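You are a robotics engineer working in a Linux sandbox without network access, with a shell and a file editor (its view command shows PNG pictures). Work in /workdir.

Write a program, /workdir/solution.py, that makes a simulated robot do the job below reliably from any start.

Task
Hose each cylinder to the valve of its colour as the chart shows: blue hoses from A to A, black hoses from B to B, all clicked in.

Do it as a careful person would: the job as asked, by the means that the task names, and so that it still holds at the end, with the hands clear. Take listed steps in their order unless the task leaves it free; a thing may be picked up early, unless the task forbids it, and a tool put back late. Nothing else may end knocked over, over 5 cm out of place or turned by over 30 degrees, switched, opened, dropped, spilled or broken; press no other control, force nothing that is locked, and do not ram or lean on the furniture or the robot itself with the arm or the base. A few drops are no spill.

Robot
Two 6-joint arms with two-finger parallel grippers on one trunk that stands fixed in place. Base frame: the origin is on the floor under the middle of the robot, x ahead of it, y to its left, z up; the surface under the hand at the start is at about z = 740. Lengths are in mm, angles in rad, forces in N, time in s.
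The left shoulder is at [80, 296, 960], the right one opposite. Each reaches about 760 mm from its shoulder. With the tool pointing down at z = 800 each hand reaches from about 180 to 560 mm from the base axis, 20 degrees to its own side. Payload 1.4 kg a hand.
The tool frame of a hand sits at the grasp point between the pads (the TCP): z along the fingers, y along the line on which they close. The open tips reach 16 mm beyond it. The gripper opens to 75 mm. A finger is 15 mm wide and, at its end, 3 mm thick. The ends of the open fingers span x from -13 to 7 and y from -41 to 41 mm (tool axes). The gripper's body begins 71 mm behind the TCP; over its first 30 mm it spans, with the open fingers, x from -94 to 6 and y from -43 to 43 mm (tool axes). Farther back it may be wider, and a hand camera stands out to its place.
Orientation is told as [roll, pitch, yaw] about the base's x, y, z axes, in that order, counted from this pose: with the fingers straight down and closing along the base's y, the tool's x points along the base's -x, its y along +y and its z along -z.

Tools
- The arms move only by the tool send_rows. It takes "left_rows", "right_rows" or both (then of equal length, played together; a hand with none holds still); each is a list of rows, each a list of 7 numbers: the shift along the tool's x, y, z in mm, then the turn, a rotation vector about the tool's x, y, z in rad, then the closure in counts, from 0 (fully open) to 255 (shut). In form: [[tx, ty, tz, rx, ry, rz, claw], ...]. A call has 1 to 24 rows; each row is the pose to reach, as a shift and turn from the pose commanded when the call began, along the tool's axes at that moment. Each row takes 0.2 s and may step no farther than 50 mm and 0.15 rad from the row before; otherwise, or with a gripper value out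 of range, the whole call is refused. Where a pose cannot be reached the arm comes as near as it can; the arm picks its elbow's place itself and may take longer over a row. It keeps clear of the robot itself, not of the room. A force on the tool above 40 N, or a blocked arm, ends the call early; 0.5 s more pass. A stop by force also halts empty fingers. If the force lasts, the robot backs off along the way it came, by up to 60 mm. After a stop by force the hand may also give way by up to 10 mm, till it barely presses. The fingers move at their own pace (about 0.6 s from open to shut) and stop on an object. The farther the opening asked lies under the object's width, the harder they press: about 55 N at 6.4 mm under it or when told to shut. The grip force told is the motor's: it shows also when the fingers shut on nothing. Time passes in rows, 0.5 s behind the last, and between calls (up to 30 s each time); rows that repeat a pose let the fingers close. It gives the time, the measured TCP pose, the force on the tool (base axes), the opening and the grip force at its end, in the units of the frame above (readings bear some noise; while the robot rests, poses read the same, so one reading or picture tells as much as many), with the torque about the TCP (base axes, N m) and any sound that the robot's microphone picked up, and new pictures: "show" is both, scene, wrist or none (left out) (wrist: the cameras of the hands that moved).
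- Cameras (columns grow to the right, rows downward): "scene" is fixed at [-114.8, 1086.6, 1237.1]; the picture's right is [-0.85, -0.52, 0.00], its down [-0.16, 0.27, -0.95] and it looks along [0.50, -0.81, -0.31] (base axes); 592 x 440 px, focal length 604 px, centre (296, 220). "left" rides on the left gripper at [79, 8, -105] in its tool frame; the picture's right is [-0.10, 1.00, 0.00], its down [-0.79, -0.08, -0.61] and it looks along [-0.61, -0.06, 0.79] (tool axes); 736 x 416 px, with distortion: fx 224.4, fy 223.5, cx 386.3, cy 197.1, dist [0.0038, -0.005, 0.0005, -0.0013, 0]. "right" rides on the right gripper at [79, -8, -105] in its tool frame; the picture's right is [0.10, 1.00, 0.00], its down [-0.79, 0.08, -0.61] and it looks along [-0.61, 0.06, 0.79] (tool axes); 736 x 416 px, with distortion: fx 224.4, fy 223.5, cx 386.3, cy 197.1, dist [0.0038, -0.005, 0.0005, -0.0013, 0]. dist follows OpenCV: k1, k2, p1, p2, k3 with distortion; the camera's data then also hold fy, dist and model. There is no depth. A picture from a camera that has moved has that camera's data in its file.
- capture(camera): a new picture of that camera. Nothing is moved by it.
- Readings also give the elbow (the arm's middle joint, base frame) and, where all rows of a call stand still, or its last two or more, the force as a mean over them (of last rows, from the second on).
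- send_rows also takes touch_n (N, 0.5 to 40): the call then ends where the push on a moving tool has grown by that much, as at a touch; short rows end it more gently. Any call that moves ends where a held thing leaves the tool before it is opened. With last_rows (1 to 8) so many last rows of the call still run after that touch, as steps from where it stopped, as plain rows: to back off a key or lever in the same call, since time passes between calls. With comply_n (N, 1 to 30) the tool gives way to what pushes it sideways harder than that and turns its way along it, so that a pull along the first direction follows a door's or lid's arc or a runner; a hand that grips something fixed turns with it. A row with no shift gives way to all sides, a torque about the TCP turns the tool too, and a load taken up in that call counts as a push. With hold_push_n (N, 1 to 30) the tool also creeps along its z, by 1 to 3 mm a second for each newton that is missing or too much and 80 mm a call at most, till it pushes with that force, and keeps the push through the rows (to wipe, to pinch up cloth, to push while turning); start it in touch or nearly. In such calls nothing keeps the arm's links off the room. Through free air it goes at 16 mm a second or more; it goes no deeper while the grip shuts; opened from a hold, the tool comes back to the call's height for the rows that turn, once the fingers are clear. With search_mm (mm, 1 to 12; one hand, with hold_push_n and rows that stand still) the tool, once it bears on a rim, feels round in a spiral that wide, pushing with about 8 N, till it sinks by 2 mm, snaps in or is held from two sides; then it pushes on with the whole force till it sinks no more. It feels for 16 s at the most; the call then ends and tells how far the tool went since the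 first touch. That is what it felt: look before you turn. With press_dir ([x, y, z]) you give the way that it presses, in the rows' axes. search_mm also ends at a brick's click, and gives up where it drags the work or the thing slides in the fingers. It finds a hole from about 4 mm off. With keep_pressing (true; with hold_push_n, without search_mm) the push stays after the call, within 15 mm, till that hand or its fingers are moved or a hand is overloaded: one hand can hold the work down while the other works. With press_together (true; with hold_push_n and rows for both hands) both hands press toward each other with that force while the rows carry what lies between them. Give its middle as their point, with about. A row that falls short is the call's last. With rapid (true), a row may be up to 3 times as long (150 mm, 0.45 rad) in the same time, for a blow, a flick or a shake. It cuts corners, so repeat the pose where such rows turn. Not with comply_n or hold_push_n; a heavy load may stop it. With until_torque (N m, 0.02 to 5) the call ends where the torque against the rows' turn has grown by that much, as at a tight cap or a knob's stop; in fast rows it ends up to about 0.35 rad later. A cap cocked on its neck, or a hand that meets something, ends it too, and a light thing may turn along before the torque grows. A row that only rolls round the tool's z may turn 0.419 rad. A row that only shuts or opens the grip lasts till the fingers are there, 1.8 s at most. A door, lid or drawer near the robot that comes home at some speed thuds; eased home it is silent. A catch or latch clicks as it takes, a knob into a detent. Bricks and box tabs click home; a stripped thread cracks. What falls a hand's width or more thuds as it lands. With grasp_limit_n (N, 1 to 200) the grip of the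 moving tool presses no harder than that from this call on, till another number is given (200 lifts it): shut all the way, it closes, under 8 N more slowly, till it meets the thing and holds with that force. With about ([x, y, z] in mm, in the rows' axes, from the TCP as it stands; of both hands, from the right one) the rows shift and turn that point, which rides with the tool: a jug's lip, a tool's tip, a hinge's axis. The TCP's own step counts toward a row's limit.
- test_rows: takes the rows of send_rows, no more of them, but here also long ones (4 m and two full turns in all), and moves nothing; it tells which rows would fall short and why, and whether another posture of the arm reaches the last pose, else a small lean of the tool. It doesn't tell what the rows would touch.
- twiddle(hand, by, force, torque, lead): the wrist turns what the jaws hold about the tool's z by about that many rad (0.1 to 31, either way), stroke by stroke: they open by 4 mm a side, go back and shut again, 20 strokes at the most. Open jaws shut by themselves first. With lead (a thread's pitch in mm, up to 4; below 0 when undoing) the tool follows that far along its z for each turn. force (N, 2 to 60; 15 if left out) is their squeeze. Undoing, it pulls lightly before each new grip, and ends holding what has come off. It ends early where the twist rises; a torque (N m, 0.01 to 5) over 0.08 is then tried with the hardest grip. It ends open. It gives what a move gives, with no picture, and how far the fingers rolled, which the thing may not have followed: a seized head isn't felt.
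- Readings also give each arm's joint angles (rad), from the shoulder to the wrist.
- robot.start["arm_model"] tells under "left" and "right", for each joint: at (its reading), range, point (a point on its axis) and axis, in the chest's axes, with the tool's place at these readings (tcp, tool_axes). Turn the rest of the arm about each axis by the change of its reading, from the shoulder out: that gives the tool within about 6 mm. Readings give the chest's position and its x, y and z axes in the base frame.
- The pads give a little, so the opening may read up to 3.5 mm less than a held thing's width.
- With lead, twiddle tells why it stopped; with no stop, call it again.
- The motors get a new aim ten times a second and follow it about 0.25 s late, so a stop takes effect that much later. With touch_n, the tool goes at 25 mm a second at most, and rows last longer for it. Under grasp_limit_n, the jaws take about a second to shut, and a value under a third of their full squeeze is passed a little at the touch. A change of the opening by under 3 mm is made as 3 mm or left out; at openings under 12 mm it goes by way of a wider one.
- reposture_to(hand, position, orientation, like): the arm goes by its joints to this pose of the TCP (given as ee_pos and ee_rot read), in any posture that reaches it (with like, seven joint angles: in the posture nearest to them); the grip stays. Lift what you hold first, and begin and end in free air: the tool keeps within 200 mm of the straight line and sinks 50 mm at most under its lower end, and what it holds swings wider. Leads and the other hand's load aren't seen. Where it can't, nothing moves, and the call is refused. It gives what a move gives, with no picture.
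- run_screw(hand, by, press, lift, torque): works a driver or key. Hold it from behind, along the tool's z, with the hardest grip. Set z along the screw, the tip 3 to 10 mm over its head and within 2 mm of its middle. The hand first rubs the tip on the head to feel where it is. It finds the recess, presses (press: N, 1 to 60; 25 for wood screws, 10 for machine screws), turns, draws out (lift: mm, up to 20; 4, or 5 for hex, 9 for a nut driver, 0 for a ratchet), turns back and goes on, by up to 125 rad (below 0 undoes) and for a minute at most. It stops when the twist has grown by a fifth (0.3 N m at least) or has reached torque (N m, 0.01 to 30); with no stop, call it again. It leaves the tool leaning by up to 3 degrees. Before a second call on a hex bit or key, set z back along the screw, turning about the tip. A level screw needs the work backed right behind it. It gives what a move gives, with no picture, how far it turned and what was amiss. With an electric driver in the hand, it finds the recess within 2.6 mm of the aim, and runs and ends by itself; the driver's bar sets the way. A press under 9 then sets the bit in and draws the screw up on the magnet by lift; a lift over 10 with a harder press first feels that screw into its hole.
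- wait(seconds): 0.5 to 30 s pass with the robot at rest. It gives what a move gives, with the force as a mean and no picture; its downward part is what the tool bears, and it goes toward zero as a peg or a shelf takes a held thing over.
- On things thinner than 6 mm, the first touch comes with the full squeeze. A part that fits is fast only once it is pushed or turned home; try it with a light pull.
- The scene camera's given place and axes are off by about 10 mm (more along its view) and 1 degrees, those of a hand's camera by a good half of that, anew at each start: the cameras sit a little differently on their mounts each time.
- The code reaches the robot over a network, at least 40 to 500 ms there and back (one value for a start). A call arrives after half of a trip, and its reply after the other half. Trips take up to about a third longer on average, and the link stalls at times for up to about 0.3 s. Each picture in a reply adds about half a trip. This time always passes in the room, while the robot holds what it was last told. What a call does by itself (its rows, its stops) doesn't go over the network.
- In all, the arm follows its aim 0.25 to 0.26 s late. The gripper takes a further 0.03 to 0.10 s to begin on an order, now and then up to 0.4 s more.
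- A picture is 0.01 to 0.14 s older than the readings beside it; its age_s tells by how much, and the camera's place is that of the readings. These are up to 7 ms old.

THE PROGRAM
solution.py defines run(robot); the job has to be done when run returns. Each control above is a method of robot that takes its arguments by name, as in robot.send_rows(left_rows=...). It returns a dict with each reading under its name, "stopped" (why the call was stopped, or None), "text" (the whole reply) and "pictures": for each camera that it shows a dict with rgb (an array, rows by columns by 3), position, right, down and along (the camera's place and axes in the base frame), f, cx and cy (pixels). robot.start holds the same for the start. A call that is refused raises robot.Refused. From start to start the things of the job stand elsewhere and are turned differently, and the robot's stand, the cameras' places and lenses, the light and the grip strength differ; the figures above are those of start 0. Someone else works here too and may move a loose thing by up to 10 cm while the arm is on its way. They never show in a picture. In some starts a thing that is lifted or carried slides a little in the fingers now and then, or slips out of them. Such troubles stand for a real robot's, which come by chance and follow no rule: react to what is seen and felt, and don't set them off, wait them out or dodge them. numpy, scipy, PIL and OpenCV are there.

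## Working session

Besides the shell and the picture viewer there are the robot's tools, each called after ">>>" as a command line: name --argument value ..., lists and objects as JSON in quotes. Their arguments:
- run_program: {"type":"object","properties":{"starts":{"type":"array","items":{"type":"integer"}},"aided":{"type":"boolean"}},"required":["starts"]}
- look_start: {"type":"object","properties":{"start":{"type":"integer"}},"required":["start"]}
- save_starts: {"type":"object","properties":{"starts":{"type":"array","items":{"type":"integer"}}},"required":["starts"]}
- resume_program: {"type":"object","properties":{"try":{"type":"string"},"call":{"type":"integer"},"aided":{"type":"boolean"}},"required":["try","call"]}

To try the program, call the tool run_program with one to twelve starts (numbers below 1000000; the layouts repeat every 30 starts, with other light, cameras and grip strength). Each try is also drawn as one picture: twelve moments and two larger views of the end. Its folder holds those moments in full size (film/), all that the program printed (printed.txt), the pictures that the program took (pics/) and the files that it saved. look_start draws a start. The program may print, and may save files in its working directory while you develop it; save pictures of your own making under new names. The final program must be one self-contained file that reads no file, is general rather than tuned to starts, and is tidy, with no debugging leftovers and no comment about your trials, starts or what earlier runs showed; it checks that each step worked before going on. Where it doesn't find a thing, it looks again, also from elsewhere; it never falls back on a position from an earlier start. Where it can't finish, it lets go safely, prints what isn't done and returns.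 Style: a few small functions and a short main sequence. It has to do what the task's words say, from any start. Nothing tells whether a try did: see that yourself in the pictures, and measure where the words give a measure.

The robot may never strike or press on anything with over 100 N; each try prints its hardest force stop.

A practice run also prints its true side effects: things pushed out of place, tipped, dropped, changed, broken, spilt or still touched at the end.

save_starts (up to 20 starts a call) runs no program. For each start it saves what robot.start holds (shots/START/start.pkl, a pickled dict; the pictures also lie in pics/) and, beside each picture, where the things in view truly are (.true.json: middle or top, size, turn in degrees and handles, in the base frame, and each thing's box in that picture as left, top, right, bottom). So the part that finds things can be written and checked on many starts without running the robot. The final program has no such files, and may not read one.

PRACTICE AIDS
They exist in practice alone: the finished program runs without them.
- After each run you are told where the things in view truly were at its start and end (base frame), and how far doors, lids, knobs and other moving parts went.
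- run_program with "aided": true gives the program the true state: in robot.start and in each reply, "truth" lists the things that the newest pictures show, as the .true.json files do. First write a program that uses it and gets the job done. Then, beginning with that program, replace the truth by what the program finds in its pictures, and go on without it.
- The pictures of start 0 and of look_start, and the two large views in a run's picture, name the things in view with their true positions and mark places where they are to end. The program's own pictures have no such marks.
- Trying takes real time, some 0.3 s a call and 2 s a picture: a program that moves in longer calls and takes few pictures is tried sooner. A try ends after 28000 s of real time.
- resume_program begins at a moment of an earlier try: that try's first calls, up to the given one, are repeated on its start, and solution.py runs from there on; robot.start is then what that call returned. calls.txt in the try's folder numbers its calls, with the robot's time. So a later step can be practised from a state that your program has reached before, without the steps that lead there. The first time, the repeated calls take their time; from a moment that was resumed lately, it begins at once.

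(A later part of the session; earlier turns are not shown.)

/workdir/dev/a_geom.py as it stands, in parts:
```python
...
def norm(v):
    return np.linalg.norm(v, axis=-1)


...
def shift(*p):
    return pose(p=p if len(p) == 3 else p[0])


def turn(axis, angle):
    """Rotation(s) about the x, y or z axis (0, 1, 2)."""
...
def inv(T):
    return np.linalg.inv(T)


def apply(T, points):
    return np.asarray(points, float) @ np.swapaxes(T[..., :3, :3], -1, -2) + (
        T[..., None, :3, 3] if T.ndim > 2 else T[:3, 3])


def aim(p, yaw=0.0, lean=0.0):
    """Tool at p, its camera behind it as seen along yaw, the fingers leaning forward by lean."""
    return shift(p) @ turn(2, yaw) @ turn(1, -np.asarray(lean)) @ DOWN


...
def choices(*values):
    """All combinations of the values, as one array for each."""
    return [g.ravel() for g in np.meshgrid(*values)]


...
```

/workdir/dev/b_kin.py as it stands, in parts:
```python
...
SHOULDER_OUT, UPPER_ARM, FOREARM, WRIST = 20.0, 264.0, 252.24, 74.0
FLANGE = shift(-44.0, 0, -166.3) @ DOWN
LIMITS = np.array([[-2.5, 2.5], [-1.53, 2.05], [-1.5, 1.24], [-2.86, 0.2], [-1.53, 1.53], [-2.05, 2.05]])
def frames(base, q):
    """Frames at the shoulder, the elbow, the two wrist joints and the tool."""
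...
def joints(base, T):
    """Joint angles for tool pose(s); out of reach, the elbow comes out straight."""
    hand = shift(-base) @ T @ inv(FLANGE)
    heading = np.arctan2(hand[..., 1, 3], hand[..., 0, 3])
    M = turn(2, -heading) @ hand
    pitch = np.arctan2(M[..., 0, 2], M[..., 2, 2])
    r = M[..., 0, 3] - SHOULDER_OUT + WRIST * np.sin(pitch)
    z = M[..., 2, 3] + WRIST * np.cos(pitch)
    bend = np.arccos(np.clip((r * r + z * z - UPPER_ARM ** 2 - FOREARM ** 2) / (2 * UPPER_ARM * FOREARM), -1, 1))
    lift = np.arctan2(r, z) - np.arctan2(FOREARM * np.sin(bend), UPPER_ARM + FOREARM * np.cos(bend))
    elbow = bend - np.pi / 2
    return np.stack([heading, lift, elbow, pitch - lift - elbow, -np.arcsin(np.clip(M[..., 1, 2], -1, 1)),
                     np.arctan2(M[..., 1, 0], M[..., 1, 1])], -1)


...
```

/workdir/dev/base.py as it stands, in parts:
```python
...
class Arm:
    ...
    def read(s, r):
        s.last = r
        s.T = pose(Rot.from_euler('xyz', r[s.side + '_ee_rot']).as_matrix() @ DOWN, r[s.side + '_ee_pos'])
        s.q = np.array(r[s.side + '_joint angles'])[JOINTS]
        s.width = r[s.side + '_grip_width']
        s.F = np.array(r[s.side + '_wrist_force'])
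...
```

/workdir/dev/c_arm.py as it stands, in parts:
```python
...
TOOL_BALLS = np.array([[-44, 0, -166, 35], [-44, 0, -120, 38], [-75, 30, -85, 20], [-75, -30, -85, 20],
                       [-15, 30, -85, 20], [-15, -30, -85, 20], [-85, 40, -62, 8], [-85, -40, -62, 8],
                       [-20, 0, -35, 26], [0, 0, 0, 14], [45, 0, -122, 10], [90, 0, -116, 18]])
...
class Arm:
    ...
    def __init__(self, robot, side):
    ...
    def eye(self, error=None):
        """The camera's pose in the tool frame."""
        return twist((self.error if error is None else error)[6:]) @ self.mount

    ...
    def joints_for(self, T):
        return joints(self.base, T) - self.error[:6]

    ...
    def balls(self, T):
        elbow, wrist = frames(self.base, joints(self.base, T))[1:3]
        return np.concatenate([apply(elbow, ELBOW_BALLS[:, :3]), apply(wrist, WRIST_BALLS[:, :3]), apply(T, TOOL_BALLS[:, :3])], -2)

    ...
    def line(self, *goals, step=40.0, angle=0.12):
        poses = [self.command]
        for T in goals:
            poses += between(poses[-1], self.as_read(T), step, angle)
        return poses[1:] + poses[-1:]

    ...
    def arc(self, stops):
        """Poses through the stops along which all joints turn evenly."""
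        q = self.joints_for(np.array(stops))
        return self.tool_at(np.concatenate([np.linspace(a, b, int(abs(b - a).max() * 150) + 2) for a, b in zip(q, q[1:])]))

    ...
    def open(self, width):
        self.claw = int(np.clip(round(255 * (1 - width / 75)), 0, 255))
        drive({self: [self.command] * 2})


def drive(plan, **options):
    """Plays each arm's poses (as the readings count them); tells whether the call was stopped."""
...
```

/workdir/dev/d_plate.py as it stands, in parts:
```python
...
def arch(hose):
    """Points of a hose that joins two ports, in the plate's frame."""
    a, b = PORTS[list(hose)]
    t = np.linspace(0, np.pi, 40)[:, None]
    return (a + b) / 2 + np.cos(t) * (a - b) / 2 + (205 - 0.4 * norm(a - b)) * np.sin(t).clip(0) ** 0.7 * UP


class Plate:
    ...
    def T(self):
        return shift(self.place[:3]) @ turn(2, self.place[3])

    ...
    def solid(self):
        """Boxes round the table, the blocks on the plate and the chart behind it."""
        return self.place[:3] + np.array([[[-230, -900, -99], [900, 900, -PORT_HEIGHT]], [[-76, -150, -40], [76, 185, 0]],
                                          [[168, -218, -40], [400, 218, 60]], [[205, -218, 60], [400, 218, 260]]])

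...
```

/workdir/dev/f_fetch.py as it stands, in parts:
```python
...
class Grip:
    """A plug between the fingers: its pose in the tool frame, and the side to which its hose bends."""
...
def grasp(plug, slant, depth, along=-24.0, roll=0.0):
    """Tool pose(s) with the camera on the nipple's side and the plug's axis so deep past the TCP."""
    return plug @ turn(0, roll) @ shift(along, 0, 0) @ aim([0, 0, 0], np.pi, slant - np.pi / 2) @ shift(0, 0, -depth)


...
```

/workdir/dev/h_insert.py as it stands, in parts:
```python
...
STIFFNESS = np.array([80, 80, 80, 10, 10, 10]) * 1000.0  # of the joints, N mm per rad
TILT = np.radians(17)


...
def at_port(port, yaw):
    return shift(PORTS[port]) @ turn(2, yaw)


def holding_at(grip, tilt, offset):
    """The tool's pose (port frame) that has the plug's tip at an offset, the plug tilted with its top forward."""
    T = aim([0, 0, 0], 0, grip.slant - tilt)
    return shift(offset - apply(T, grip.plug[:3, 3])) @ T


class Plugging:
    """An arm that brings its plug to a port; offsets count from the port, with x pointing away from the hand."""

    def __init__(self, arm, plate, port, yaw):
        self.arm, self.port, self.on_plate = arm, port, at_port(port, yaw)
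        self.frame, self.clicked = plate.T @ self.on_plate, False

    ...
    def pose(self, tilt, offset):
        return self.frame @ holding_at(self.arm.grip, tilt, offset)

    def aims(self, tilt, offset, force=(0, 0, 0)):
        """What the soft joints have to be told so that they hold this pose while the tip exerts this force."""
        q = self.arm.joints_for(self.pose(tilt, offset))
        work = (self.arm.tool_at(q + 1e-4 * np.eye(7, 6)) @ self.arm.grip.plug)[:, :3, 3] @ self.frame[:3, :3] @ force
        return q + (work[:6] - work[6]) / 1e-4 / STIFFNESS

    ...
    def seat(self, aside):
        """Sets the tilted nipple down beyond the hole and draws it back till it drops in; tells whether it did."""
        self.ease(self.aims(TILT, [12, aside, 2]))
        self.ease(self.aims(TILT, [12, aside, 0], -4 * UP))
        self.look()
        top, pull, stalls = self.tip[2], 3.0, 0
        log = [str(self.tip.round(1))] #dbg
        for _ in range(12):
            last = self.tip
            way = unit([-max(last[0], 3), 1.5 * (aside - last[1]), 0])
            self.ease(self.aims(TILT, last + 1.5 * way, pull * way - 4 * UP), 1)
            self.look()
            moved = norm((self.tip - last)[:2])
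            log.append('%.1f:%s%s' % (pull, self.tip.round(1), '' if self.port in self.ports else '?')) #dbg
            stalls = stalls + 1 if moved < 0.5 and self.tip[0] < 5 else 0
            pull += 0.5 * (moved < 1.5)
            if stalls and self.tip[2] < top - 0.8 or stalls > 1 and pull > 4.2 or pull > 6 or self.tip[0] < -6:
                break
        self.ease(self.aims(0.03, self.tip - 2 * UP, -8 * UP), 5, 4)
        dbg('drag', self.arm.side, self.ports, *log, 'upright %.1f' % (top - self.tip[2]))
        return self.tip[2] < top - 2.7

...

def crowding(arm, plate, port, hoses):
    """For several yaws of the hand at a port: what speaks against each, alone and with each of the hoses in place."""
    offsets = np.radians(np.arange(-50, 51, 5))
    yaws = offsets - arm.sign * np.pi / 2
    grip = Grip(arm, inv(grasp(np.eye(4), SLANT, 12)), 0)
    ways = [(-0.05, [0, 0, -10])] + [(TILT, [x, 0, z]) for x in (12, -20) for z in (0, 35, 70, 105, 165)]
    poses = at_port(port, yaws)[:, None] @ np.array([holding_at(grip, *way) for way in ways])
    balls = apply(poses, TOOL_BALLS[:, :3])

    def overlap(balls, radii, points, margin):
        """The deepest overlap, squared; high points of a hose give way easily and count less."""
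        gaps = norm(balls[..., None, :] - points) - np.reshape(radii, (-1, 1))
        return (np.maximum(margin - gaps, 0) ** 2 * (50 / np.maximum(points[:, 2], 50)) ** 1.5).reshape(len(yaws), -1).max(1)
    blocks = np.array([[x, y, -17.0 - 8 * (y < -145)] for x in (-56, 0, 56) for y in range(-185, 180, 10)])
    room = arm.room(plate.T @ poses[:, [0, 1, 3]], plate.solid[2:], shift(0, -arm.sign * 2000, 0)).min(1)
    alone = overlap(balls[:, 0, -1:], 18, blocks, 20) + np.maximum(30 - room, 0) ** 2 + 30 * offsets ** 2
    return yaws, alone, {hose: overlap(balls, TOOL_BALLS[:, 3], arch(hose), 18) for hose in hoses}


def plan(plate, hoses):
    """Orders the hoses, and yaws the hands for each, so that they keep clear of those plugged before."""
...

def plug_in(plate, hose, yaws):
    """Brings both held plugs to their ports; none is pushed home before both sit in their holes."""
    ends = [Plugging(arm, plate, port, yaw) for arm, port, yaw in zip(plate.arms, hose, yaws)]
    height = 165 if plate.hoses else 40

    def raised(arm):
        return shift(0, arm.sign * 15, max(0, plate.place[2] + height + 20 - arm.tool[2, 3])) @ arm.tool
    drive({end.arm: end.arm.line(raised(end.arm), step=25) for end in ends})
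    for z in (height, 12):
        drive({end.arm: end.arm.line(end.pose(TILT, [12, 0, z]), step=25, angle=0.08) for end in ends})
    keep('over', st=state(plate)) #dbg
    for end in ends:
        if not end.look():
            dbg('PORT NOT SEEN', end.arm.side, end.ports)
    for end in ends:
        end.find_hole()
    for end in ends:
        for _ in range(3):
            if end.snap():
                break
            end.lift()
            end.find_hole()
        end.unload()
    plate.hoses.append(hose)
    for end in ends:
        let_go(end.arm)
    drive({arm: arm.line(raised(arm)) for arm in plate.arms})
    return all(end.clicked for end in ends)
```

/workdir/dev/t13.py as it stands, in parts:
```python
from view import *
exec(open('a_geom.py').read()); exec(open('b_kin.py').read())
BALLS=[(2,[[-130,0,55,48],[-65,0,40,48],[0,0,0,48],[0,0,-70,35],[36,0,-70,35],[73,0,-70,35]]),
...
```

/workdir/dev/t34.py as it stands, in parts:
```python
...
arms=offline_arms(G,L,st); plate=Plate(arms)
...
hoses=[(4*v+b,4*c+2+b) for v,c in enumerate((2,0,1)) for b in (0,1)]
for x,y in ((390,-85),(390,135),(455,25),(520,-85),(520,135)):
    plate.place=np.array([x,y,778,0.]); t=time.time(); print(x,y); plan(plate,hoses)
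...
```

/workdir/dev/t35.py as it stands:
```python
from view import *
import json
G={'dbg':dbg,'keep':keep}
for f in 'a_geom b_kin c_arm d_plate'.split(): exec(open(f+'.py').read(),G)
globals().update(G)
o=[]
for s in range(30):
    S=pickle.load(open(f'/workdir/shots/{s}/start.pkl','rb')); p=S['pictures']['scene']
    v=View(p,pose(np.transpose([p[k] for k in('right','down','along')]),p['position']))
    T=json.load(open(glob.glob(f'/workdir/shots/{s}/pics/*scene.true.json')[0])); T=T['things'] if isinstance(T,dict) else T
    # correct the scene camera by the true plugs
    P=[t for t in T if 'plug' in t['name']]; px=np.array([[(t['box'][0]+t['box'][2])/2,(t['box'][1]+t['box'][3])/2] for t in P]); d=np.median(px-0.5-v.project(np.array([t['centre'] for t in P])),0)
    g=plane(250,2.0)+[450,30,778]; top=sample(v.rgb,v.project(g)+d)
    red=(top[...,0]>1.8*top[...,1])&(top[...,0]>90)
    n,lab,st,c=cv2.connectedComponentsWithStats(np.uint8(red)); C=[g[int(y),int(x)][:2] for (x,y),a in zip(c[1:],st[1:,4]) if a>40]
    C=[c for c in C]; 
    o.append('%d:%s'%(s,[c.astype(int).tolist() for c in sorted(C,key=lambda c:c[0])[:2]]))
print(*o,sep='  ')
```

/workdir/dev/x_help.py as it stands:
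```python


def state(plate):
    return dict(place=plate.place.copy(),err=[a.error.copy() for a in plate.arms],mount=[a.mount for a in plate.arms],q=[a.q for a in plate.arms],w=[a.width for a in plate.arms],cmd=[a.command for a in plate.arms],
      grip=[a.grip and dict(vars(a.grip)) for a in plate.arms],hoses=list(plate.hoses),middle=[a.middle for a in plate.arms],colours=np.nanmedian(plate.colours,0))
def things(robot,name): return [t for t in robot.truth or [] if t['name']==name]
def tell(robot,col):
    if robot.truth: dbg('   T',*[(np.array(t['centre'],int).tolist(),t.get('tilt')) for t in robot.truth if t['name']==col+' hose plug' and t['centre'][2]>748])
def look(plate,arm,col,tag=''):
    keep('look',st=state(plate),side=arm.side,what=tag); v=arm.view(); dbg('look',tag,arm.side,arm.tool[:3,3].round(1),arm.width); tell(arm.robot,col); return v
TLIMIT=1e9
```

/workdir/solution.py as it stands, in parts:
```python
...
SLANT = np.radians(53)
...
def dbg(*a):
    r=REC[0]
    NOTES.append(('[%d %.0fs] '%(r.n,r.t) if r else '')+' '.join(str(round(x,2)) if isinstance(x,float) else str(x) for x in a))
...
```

```bash
cd /workdir/dev; head -c 500 $(ls /workdir/shots/0/pics/*scene.true.json)
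```

```text
{"time_s": 0.0, "things": [{"name": "blue air hose", "centre": [412.0, 381.0, 744.0], "corners": [[399.0, 302.0, 746.0], [455.0, 430.0, 743.0], [413.0, 445.0, 743.0], [359.0, 313.0, 746.0]], "top_z": 746.0, "box": [199, 332, 293, 373]}, {"name": "blue hose plug", "centre": [353.0, 297.0, 746.0], "size": [15.0, 13.0, 38.0], "yaw": -20.0, "tilt": 90, "foot_top_z": [740.0, 753.0], "box": [290, 333, 310, 346]}, {"name": "blue hose plug", "centre": [390.0, 288.0, 746.0], "size": [15.0, 13.0, 38.0], "
```

```bash
cd /workdir/dev; sed -i "s/if 'plug' in t\['name'\]\]/if 'plug' in t['name'] and 'box' in t]/" t35.py; python3 t35.py
```

```text
0:[[426, 128], [552, -50]]  1:[[392, 68], [504, -92]]  2:[[340, 66], [460, -106]]  3:[[388, 68], [496, -94]]  4:[[442, 114], [550, -50]]  5:[[438, 170], [552, 10]]  6:[[372, 138], [500, -44]]  7:[[338, 68], [456, -104]]  8:[[332, 176], [448, 14]]  9:[[442, 68], [554, -92]]  10:[[336, 74], [450, -88]]  11:[[340, 64], [452, -92]]  12:[[442, 216], [554, 52]]  13:[[442, 118], [552, -42]]  14:[[346, 76], [458, -90]]  15:[[442, 66], [556, -92]]  16:[[340, 166], [458, 0]]  17:[[440, 118], [546, -48]]  18:[[382, 170], [504, 4]]  19:[[444, 70], [554, -96]]  20:[[338, 64], [450, -96]]  21:[[442, 212], [550, 46]]  22:[[394, 166], [502, 2]]  23:[[552, -144]]  24:[[342, 164], [452, 8]]  25:[[442, 16], [556, -148]]  26:[[388, 222], [502, 54]]  27:[[392, 66], [504, -94]]  28:[[442, 166], [552, 4]]  29:[[444, 70], [552, -92]]
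```

```bash
cd /workdir/dev; python3 - <<'EOF'
s=open('h_insert.py').read()
s=s.replace("plate.T @ poses[:, [0, 1, 3]]","plate.T @ poses[:, :2]")
s=s.replace('''    height = 165 if plate.hoses else 40
''','''    height = 155 if plate.hoses else 50
''')
s=s.replace('''    for z in (height, 12):
        drive({end.arm: end.arm.line(end.pose(TILT, [12, 0, z]), step=25, angle=0.08) for end in ends})
''','''    for tilt, z in ((0, height), (TILT, 12)):
        drive({end.arm: end.arm.line(end.pose(tilt, [12, 0, z]), step=25, angle=0.08) for end in ends})
''')
open('h_insert.py','w').write(s)
s=open('t34.py').read()
s=s[:s.index("for x,y in ((390")]+'''
for x,y in ((395,-25),(395,75),(447,125),(447,-25),(497,25),(497,122),(497,-77)):
    plate.place=np.array([x,y,778,0.]); print(x,y,end=' '); P=plan(plate,hoses)
    print('   elbow',[[a.joints_for(plate.T@at_port(p,yw)@np.array([holding_at(Grip(a,inv(grasp(np.eye(4),SLANT,12)),0),*w) for w in[(TILT,[12,0,0]),(0,[12,0,155])]]))[:,2].round(1).tolist() for a,p,yw in zip(arms,h,Y)] for h,Y in P]) if x>490 else 0
'''
open('t34.py','w').write(s)
EOF
python3 t34.py
```

```text
395 -25 plan ((5, 3), (8, 6), (0, 10), (1, 11), (9, 7), (4, 2)) [[0.0, 0.0], [0.0, 91.0], [0.0, 51.0], [165.0, 0.0], [299.0, 11.0], [61.0, 178.0]] [[-90.0, 90.0], [-90.0, 120.0], [-90.0, 65.0], [-40.0, 90.0], [-55.0, 65.0], [-110.0, 40.0]]
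395 75 plan ((5, 3), (8, 6), (1, 11), (0, 10), (9, 7), (4, 2)) [[0.0, 0.0], [0.0, 91.0], [4.0, 0.0], [0.0, 247.0], [299.0, 11.0], [106.0, 167.0]] [[-90.0, 90.0], [-90.0, 120.0], [-70.0, 90.0], [-90.0, 75.0], [-55.0, 65.0], [-95.0, 40.0]]
447 125 plan ((5, 3), (0, 10), (9, 7), (8, 6), (1, 11), (4, 2)) [[0.0, 0.0], [0.0, 1.0], [39.0, 4.0], [0.0, 421.0], [156.0, 10.0], [118.0, 167.0]] [[-90.0, 90.0], [-85.0, 80.0], [-55.0, 110.0], [-90.0, 95.0], [-40.0, 65.0], [-50.0, 40.0]]
447 -25 plan ((5, 3), (8, 6), (0, 10), (1, 11), (9, 7), (4, 2)) [[0.0, 0.0], [0.0, 113.0], [0.0, 51.0], [156.0, 0.0], [299.0, 11.0], [61.0, 167.0]] [[-90.0, 90.0], [-90.0, 115.0], [-90.0, 65.0], [-40.0, 90.0], [-55.0, 65.0], [-110.0, 40.0]]
497 25 plan ((5, 3), (0, 10), (9, 7), (8, 6), (1, 11), (4, 2)) [[0.0, 0.0], [0.0, 0.0], [39.0, 4.0], [0.0, 421.0], [156.0, 10.0], [66.0, 167.0]] [[-90.0, 90.0], [-90.0, 85.0], [-55.0, 110.0], [-90.0, 95.0], [-40.0, 65.0], [-105.0, 40.0]]
   elbow [[[-0.4, -0.6], [-0.1, -0.3]], [[-0.0, -0.3], [-1.3, -1.2]], [[-0.5, -0.3], [-0.7, -1.6]], [[-0.8, -1.3], [-0.8, -0.9]], [[0.2, 0.3], [-0.6, -0.5]], [[-0.6, -1.2], [-0.1, 0.1]]]
497 122 plan ((9, 7), (8, 6), (5, 3), (1, 11), (4, 2), (0, 10)) [[0.0, 0.0], [0.0, 131.0], [215.0, 0.0], [4.0, 10.0], [15.0, 167.0], [15.0, 2147.0]] [[-90.0, 90.0], [-90.0, 40.0], [-75.0, 90.0], [-70.0, 65.0], [-50.0, 40.0], [-50.0, 125.0]]
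   elbow [[[-0.8, -1.6], [-0.7, -0.7]], [[-0.8, -1.6], [-0.9, -0.5]], [[-0.2, -0.3], [-0.3, -0.4]], [[0.2, 0.0], [-0.9, -0.7]], [[0.0, 0.0], [-0.5, -0.3]], [[0.3, 0.2], [-1.6, -1.6]]]
497 -77 plan ((5, 3), (0, 10), (9, 7), (8, 6), (1, 11), (4, 2)) [[0.0, 0.0], [0.0, 0.0], [39.0, 10.0], [0.0, 421.0], [156.0, 10.0], [61.0, 167.0]] [[-90.0, 90.0], [-90.0, 85.0], [-55.0, 65.0], [-90.0, 95.0], [-40.0, 65.0], [-110.0, 40.0]]
   elbow [[[-0.7, -0.7], [-0.0, -0.3]], [[-0.2, -0.3], [-0.8, -1.0]], [[-0.8, -0.6], [-0.1, -0.2]], [[-1.1, -1.4], [-0.5, -0.8]], [[-0.1, 0.0], [-0.4, -0.5]], [[-0.9, -1.6], [0.2, 0.3]]]
```

```bash
cd /workdir/dev; cat > t36.py <<'EOF'
exec(open('t34.py').read().split('for x,y in')[0])
def excess(a,T):
    hand = shift(-a.base) @ T @ inv(FLANGE); h=np.arctan2(hand[1,3],hand[0,3]); M=turn(2,-h)@hand; p=np.arctan2(M[0,2],M[2,2])
    return np.hypot(M[0,3]-20+74*np.sin(p),M[2,3]+74*np.cos(p))-516.2
for x,y,i,port in((497,122,1,10),(497,75,1,10),(447,125,1,10),(497,122,1,6),(497,-77,0,9)):
    plate.place=np.array([x,y,778,0.]); a=arms[i]; g=Grip(a,inv(grasp(np.eye(4),SLANT-0.05,12)),0)
    print(x,y,port,[(yaw,[round(excess(a,plate.T@at_port(port,np.radians(-a.sign*yaw))@holding_at(g,np.radians(t),[12,0,z]))) for t,z in((17,0),(10,0),(0,0),(0,155))]) for yaw in(90,75,60,45,30)])
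EOF
python3 t36.py
```

```text
497 122 10 [(90, [54, 34, 6, 44]), (75, [38, 12, -23, 14]), (60, [28, -2, -43, -6]), (45, [23, -9, -52, -15]), (30, [24, -8, -51, -14])]
497 75 10 [(90, [30, 12, -13, 26]), (75, [13, -12, -46, -6]), (60, [2, -28, -67, -28]), (45, [-4, -36, -79, -40]), (30, [-5, -37, -80, -41])]
447 125 10 [(90, [14, -7, -36, 4]), (75, [0, -27, -64, -24]), (60, [-9, -40, -81, -41]), (45, [-13, -45, -88, -48]), (30, [-11, -43, -85, -45])]
497 122 6 [(90, [8, -14, -43, -2]), (75, [-6, -34, -70, -30]), (60, [-15, -46, -88, -47]), (45, [-19, -51, -95, -54]), (30, [-17, -49, -91, -51])]
497 -77 9 [(90, [10, -6, -27, 13]), (75, [-8, -31, -63, -22]), (60, [-20, -49, -88, -46]), (45, [-28, -60, -102, -60]), (30, [-30, -62, -106, -64])]
```

```bash
cd /workdir/dev; python3 - <<'EOF'
s=open('b_kin.py').read()
s=s.replace('''"""Joint angles for tool pose(s); out of reach, the elbow comes out straight."""''','''"""Joint angles for tool pose(s); the farther out of reach, the more the elbow comes out beyond its limit."""''')
s=s.replace('''    bend = np.arccos(np.clip((r * r + z * z - UPPER_ARM ** 2 - FOREARM ** 2) / (2 * UPPER_ARM * FOREARM), -1, 1))
''','''    stretch = (r * r + z * z - UPPER_ARM ** 2 - FOREARM ** 2) / (2 * UPPER_ARM * FOREARM)
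    bend = np.arccos(np.clip(stretch, -1, 1))
''')
s=s.replace('''    return np.stack([heading, lift, elbow, pitch - lift - elbow, -np.arcsin(np.clip(M[..., 1, 2], -1, 1)),
                     np.arctan2(M[..., 1, 0], M[..., 1, 1])], -1)''','''    return np.stack([heading, lift, elbow - 2 * np.maximum(stretch - 1, 0), pitch - lift - elbow,
                     -np.arcsin(np.clip(M[..., 1, 2], -1, 1)), np.arctan2(M[..., 1, 0], M[..., 1, 1])], -1)''')
open('b_kin.py','w').write(s)
s=open('c_arm.py').read()
s=s.replace("elbow, wrist = frames(self.base, joints(self.base, T))[1:3]","elbow, wrist = frames(self.base, np.clip(joints(self.base, T), *LIMITS.T))[1:3]")
s=s.replace("        q = self.joints_for(np.array(stops))\n","        q = np.clip(self.joints_for(np.array(stops)), *LIMITS.T)\n")
open('c_arm.py','w').write(s)
s=open('h_insert.py').read()
s=s.replace("TILT = np.radians(17)\n","")
s=s.replace('''    def __init__(self, arm, plate, port, yaw):
        self.arm, self.port, self.on_plate = arm, port, at_port(port, yaw)''','''    def __init__(self, arm, plate, port, yaw, tilt):
        self.arm, self.port, self.on_plate, self.tilt = arm, port, at_port(port, yaw), tilt''')
s=s.replace("self.aims(TILT,","self.aims(self.tilt,")
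s=s.replace('''    T = aim([0, 0, 0], 0, grip.slant - tilt)
    return shift(offset - apply(T, grip.plug[:3, 3])) @ T''','''    T = aim([0, 0, 0], 0, grip.slant - tilt)
    return shift(offset - (T @ grip.plug)[..., :3, 3]) @ T''')
a=s.index('def crowding'); b=s.index('def plug_in')
s=s[:a]+'''def stances(arm, plate, port, hoses):
    """Yaws and tilts for a hand at a port, and what speaks against each: alone, and with each of the hoses in place."""
    swerve, tilt = choices(np.radians(np.arange(-50, 51, 5)), np.radians([17, 12, 8]))
    yaw, grip = swerve - arm.sign * np.pi / 2, Grip(arm, inv(grasp(np.eye(4), SLANT - 0.05, 12)), 0)
    ways = [holding_at(grip, 0 * tilt - 0.1, [0, 0, -10])]
    ways += [holding_at(grip, tilt * (1 - z / 155), [x, 0, z]) for x in (12, -20) for z in (0, 35, 70, 105, 155)]
    poses = at_port(port, yaw)[:, None] @ np.stack(ways, 1)
    balls = apply(poses, TOOL_BALLS[:, :3])

    def overlap(balls, radii, points, margin):
        """The deepest overlap, squared; high points of a hose give way easily and count less."""
        gaps = norm(balls[..., None, :] - points) - np.reshape(radii, (-1, 1))
        return (np.maximum(margin - gaps, 0) ** 2 * (50 / np.maximum(points[:, 2], 50)) ** 1.5).reshape(len(yaw), -1).max(1)
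    blocks = np.array([[x, y, -17.0 - 8 * (y < -145)] for x in (-56, 0, 56) for y in range(-185, 180, 10)])
    room = arm.room(plate.T @ poses[:, :6], plate.solid[2:], shift(0, -arm.sign * 2000, 0))
    alone = (overlap(balls[:, 0, -1:], 18, blocks, 20) + np.maximum(40 - room[:, :2].min(1), 0) ** 2
             + 2 * np.maximum(5 - room.min(1), 0) + 30 * swerve ** 2 + 1000 * (tilt.max() - tilt))
    return np.c_[yaw, tilt], alone, {hose: overlap(balls, TOOL_BALLS[:, 3], arch(hose), 18) for hose in hoses}


def plan(plate, hoses):
    """Orders the hoses, each with a stance for both hands, so that the hands keep clear of those plugged before."""
    ends = {port: stances(arm, plate, port, hoses) for hose in hoses for arm, port in zip(plate.arms, hose)}

    def best(port, before):
        stance, alone, with_hose = ends[port]
        cost = alone + sum(with_hose[hose] for hose in before)
        return cost.min(), *stance[cost.argmin()]

    def steps(order):
        return np.array([[best(port, order[:k]) for port in hose] for k, hose in enumerate(order)])
    order = min(permutations(hoses), key=lambda order: steps(order)[..., 0].sum())
    dbg('plan', *['%s %s' % (h, [[int(c), round(np.degrees(y)), round(np.degrees(t))] for c, y, t in x]) for h, x in zip(order, steps(order))])
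    return list(zip(order, steps(order)[..., 1:]))


'''+s[b:]
s=s.replace("def plug_in(plate, hose, yaws):","def plug_in(plate, hose, stances):")
s=s.replace("ends = [Plugging(arm, plate, port, yaw) for arm, port, yaw in zip(plate.arms, hose, yaws)]","ends = [Plugging(arm, plate, port, *stance) for arm, port, stance in zip(plate.arms, hose, stances)]")
s=s.replace('''    for tilt, z in ((0, height), (TILT, 12)):
        drive({end.arm: end.arm.line(end.pose(tilt, [12, 0, z]), step=25, angle=0.08) for end in ends})
''','''    for tilted, z in ((False, height), (True, 12)):
        drive({end.arm: end.arm.line(end.pose(tilted * end.tilt, [12, 0, z]), step=25, angle=0.08) for end in ends})
''')
open('h_insert.py','w').write(s)
s=open('i_main.py').read()
s=s.replace("yaws","stances")
open('i_main.py','w').write(s)
s=open('t34.py').read()
s=s[:s.index("    print('   elbow")]
open('t34.py','w').write(s)
EOF
python3 t34.py
cat > all.sh <<'EOF'
#!/bin/bash
cd /workdir/dev; ./build.sh a_geom.py b_kin.py c_arm.py d_plate.py e_plugs.py f_fetch.py g_take.py h_insert.py i_main.py x_help.py "$@"
EOF
chmod +x all.sh; echo "TLIMIT=330" > x_lim.py; ./all.sh x_lim.py; python3 -m pyflakes ../solution.py 2>/dev/null | head
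```

```text
395 -25 plan (5, 3) [[0, -90, 17], [0, 90, 17]] (8, 6) [[0, -90, 17], [103, 115, 17]] (1, 11) [[7, -65, 17], [0, 90, 17]] (0, 10) [[0, -90, 17], [291, 75, 17]] (9, 7) [[319, -55, 17], [10, 65, 17]] (4, 2) [[66, -110, 17], [223, 85, 17]]
395 75 plan (5, 3) [[0, -90, 17], [0, 90, 17]] (8, 6) [[0, -90, 17], [96, 120, 17]] (1, 11) [[7, -65, 17], [0, 90, 17]] (0, 10) [[0, -90, 17], [291, 75, 17]] (9, 7) [[319, -55, 17], [10, 65, 17]] (4, 2) [[120, -95, 17], [215, 45, 17]]
447 125 plan (5, 3) [[0, -90, 17], [0, 90, 17]] (0, 10) [[0, -85, 17], [8, 60, 17]] (9, 7) [[40, -55, 17], [6, 110, 17]] (8, 6) [[0, -85, 17], [423, 95, 17]] (1, 11) [[181, -40, 17], [9, 65, 17]] (4, 2) [[126, -65, 17], [185, 40, 17]]
447 -25 plan (5, 3) [[0, -90, 17], [0, 90, 17]] (0, 10) [[0, -90, 17], [0, 85, 17]] (9, 7) [[40, -55, 17], [9, 65, 17]] (8, 6) [[0, -90, 17], [423, 95, 17]] (1, 11) [[181, -40, 17], [9, 65, 17]] (4, 2) [[66, -110, 17], [185, 40, 17]]
497 25 plan (5, 3) [[0, -90, 17], [0, 90, 17]] (0, 10) [[0, -90, 17], [0, 80, 17]] (9, 7) [[40, -55, 17], [9, 65, 17]] (8, 6) [[0, -85, 17], [423, 95, 17]] (1, 11) [[181, -40, 17], [9, 65, 17]] (4, 2) [[115, -100, 17], [185, 40, 17]]
497 122 plan (8, 6) [[0, -80, 17], [2, 75, 17]] (5, 3) [[173, -70, 17], [0, 90, 17]] (0, 10) [[0, -85, 17], [186, 60, 8]] (1, 11) [[181, -40, 17], [2, 75, 17]] (9, 7) [[319, -55, 17], [10, 65, 17]] (4, 2) [[126, -65, 17], [185, 40, 17]]
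497 -77 plan (5, 3) [[0, -90, 17], [0, 90, 17]] (0, 10) [[0, -90, 17], [0, 85, 17]] (9, 7) [[40, -55, 17], [9, 65, 17]] (8, 6) [[0, -85, 17], [423, 95, 17]] (1, 11) [[181, -40, 17], [9, 65, 17]] (4, 2) [[104, -100, 17], [185, 40, 17]]
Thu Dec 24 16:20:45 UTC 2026
```

>>> run_program --starts '[32,36,39,42]' --aided true

```text
start 32: the program ran to its end; ended at 382 s after 252 calls; force stops 0; side effects: none; picture: runs/041_start32/film.png
truly, at the start (base frame, mm): blue air hose middle [237.0, 303.0, 744.0]; blue hose plug middle [238.0, 200.0, 746.0], turned 18.0 degrees; blue hose plug middle [297.0, 218.0, 746.0], turned 18.0 degrees; blue air hose middle [401.0, 349.0, 744.0]; blue hose plug middle [366.0, 252.0, 746.0], turned -3.0 degrees; blue hose plug middle [428.0, 249.0, 746.0], turned -3.0 degrees; blue air hose middle [547.0, 327.0, 744.0]; blue hose plug middle [520.0, 227.0, 746.0], turned 2.0 degrees; blue hose plug middle [582.0, 230.0, 746.0], turned 2.0 degrees; black air hose middle [238.0, -300.0, 744.0]; black hose plug middle [237.0, -196.0, 746.0], turned -17.0 degrees; black hose plug middle [296.0, -214.0, 747.0], turned -17.0 degrees; black air hose middle [345.0, -395.0, 744.0]; black hose plug middle [294.0, -306.0, 746.0], turned 13.0 degrees; black hose plug middle [354.0, -292.0, 746.0], turned 13.0 degrees; black air hose middle [473.0, -432.0, 744.0]
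truly, at the end (base frame, mm): blue air hose middle [436.0, 22.0, 873.0]; blue hose plug middle [400.0, -45.0, 787.0], turned -131.0 degrees; blue hose plug middle [456.0, 94.0, 788.0], turned 180.0 degrees; blue air hose middle [401.0, 349.0, 744.0]; blue hose plug middle [366.0, 252.0, 746.0], turned -3.0 degrees; blue hose plug middle [428.0, 249.0, 746.0], turned -3.0 degrees; blue air hose middle [547.0, 327.0, 744.0]; blue hose plug middle [520.0, 227.0, 746.0], turned 2.0 degrees; blue hose plug middle [582.0, 230.0, 746.0], turned 2.0 degrees; black air hose middle [238.0, -300.0, 744.0]; black hose plug middle [237.0, -196.0, 746.0], turned -17.0 degrees; black hose plug middle [296.0, -214.0, 747.0], turned -17.0 degrees; black air hose middle [366.0, -47.0, 872.0]; black hose plug middle [344.0, -139.0, 788.0], turned 178.0 degrees; black hose plug middle [400.0, 42.0, 788.0], turned -152.0 degrees; black air hose middle [473.0, -432.0, 744.0]
Trying again: the fingers missed the free plug

start 36: the program ran to its end; ended at 338 s after 222 calls; force stops 0; side effects: air black hose0 a is still touched; air black hose0 b is still touched; picture: runs/041_start36/film.png
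truly, at the start (base frame, mm): blue air hose middle [325.0, 363.0, 744.0]; blue hose plug middle [288.0, 266.0, 746.0], turned -3.0 degrees; blue hose plug middle [350.0, 263.0, 746.0], turned -3.0 degrees; blue air hose middle [434.0, 409.0, 744.0]; blue hose plug middle [393.0, 315.0, 746.0], turned -6.0 degrees; blue hose plug middle [455.0, 308.0, 746.0], turned -6.0 degrees; blue air hose middle [497.0, 352.0, 744.0]; blue hose plug middle [479.0, 245.0, 746.0], turned 20.0 degrees; blue hose plug middle [537.0, 267.0, 746.0], turned 20.0 degrees; black air hose middle [313.0, -319.0, 744.0]; black hose plug middle [302.0, -217.0, 746.0], turned -12.0 degrees; black hose plug middle [363.0, -229.0, 746.0], turned -12.0 degrees; black air hose middle [418.0, -335.0, 744.0]; black hose plug middle [401.0, -233.0, 746.0], turned -8.0 degrees; black hose plug middle [462.0, -242.0, 746.0], turned -8.0 degrees; black air hose middle [612.0, -356.0, 744.0]
truly, at the end (base frame, mm): blue air hose middle [325.0, 363.0, 744.0]; blue hose plug middle [288.0, 266.0, 746.0], turned -3.0 degrees; blue hose plug middle [350.0, 263.0, 746.0], turned -3.0 degrees; blue air hose middle [434.0, 409.0, 744.0]; blue hose plug middle [393.0, 315.0, 746.0], turned -6.0 degrees; blue hose plug middle [455.0, 308.0, 746.0], turned -6.0 degrees; blue air hose middle [497.0, 352.0, 744.0]; blue hose plug middle [479.0, 245.0, 746.0], turned 20.0 degrees; blue hose plug middle [537.0, 267.0, 746.0], turned 20.0 degrees; black air hose middle [413.0, -13.0, 878.0]; black hose plug middle [394.0, -90.0, 793.0], turned 178.0 degrees; black hose plug middle [448.0, 94.0, 807.0], turned -161.0 degrees; black air hose middle [418.0, -335.0, 744.0]; black hose plug middle [401.0, -233.0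, 746.0], turned -8.0 degrees; black hose plug middle [462.0, -242.0, 746.0], turned -8.0 degrees; black air hose middle [612.0, -356.0, 744.0]
Trying again: the left plug did not find its hole

    return plug_in(plate, hose, stances)
  File "solution.py", line 1081, in plug_in
    end.find_hole()
    ~~~~~~~~~~~~~^^
  File "solution.py", line 1021, in find_hole
    raise Mishap("the " + self.arm.side + " plug did not find its hole")
<run_path>.Mishap: the left plug did not find its hole

start 39: the program ran to its end; ended at 269 s after 202 calls; force stops 0; side effects: air black hose0 a is still touched; air black hose0 b is still touched; picture: runs/041_start39/film.png
truly, at the start (base frame, mm): blue air hose middle [323.0, 293.0, 744.0]; blue hose plug middle [280.0, 200.0, 746.0], turned -7.0 degrees; blue hose plug middle [342.0, 192.0, 746.0], turned -7.0 degrees; blue air hose middle [495.0, 290.0, 744.0]; blue hose plug middle [467.0, 191.0, 746.0], turned 1.0 degrees; blue hose plug middle [529.0, 192.0, 746.0], turned 1.0 degrees; blue air hose middle [619.0, 297.0, 744.0]; blue hose plug middle [609.0, 195.0, 746.0], turned 12.0 degrees; blue hose plug middle [670.0, 207.0, 746.0], turned 12.0 degrees; black air hose middle [390.0, -435.0, 744.0]; black hose plug middle [363.0, -335.0, 746.0], turned -3.0 degrees; black hose plug middle [425.0, -338.0, 746.0], turned -3.0 degrees; black air hose middle [469.0, -355.0, 744.0]; black hose plug middle [439.0, -256.0, 746.0], turned 0.0 degrees; black hose plug middle [501.0, -257.0, 746.0], turned 0.0 degrees; black air hose middle [632.0, -377.0, 744.0]
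truly, at the end (base frame, mm): blue air hose middle [323.0, 293.0, 744.0]; blue hose plug middle [280.0, 200.0, 746.0], turned -7.0 degrees; blue hose plug middle [342.0, 192.0, 746.0], turned -7.0 degrees; blue air hose middle [495.0, 290.0, 744.0]; blue hose plug middle [467.0, 191.0, 746.0], turned 1.0 degrees; blue air hose middle [619.0, 297.0, 744.0]; blue hose plug middle [670.0, 207.0, 746.0], turned 12.0 degrees; black air hose middle [464.0, -42.0, 884.0]; black hose plug middle [441.0, -135.0, 806.0], turned 176.0 degrees; black hose plug middle [500.0, 41.0, 794.0], turned -151.0 degrees; black air hose middle [472.0, -355.0, 744.0]; black hose plug middle [438.0, -257.0, 746.0], turned 3.0 degrees; black air hose middle [632.0, -377.0, 744.0]; black hose plug middle [611.0, -276.0, 746.0], turned -6.0 degrees; black hose plug middle [673.0, -282.0, 746.0], turned -6.0 degrees; hose chart middle [815.0, -91.0, 873.0], turned -86.0 degrees
Trying again: the plug was not where it had been seen
Trying again: the right plug did not find its hole
    return plug_in(plate, hose, stances)
  File "solution.py", line 1075, in plug_in
    end.find_hole()
    ~~~~~~~~~~~~~^^
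  File "solution.py", line 1021, in find_hole
    raise Mishap("the " + self.arm.side + " plug did not find its hole")
<run_path>.Mishap: the right plug did not find its hole

start 42: the program ran to its end; ended at 438 s after 260 calls; force stops 0; side effects: none; picture: runs/041_start42/film.png
truly, at the start (base frame, mm): blue air hose middle [444.0, 543.0, 746.0]; blue hose plug middle [376.0, 469.0, 747.0], turned -26.0 degrees; blue hose plug middle [418.0, 446.0, 747.0], turned -31.0 degrees; blue air hose middle [448.0, 510.0, 749.0]; blue hose plug middle [475.0, 421.0, 748.0], turned -177.0 degrees; blue hose plug middle [499.0, 428.0, 747.0], turned -135.0 degrees; blue air hose middle [602.0, 499.0, 744.0]; blue hose plug middle [612.0, 396.0, 746.0], turned 23.0 degrees; blue hose plug middle [669.0, 421.0, 746.0], turned 23.0 degrees; black air hose middle [294.0, -139.0, 744.0]; black hose plug middle [290.0, -36.0, 746.0], turned -15.0 degrees; black hose plug middle [350.0, -52.0, 746.0], turned -15.0 degrees; black air hose middle [513.0, -234.0, 744.0]; black hose plug middle [453.0, -151.0, 746.0], turned 19.0 degrees; black hose plug middle [506.0, -133.0, 746.0], turned 22.0 degrees; black air hose middle [563.0, -235.0, 747.0]
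truly, at the end (base frame, mm): blue air hose middle [461.0, 462.0, 758.0]; blue hose plug middle [409.0, 457.0, 752.0], turned -77.0 degrees; blue hose plug middle [363.0, 449.0, 752.0], turned -96.0 degrees; blue air hose middle [411.0, 454.0, 750.0]; blue hose plug middle [342.0, 404.0, 754.0], turned 115.0 degrees; blue hose plug middle [391.0, 369.0, 753.0], turned -172.0 degrees; blue air hose middle [362.0, 399.0, 744.0]; blue hose plug middle [420.0, 331.0, 746.0], turned 59.0 degrees; blue hose plug middle [443.0, 331.0, 748.0], turned 43.0 degrees; black air hose middle [294.0, -139.0, 744.0]; black hose plug middle [290.0, -36.0, 746.0], turned -15.0 degrees; black hose plug middle [350.0, -52.0, 746.0], turned -17.0 degrees; black air hose middle [513.0, -234.0, 744.0]; black hose plug middle [453.0, -151.0, 746.0], turned 19.0 degrees; black hose plug middle [506.0, -133.0, 746.0], turned 22.0 degrees; black air hose middle [563.0, -235.0, 747.0]
Trying again: the fingers missed the free plug
Trying again: the free plug was not seen
Trying again: the free plug was not seen
Trying again: the plug was not where it had been seen
Trying again: the plug was not where it had been seen
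Trying again: the plug was not where it had been seen
, line 1170, in run
    try: _run(REC[0])
         ~~~~^^^^^^^^
  File "solution.py", line 1122, in run
    ok = connect(plate, hose, stances)
  File "solution.py", line 1115, in connect
    raise Mishap("a " + colour + " hose could not be fitted")
<run_path>.Mishap: a blue hose could not be fitted
```

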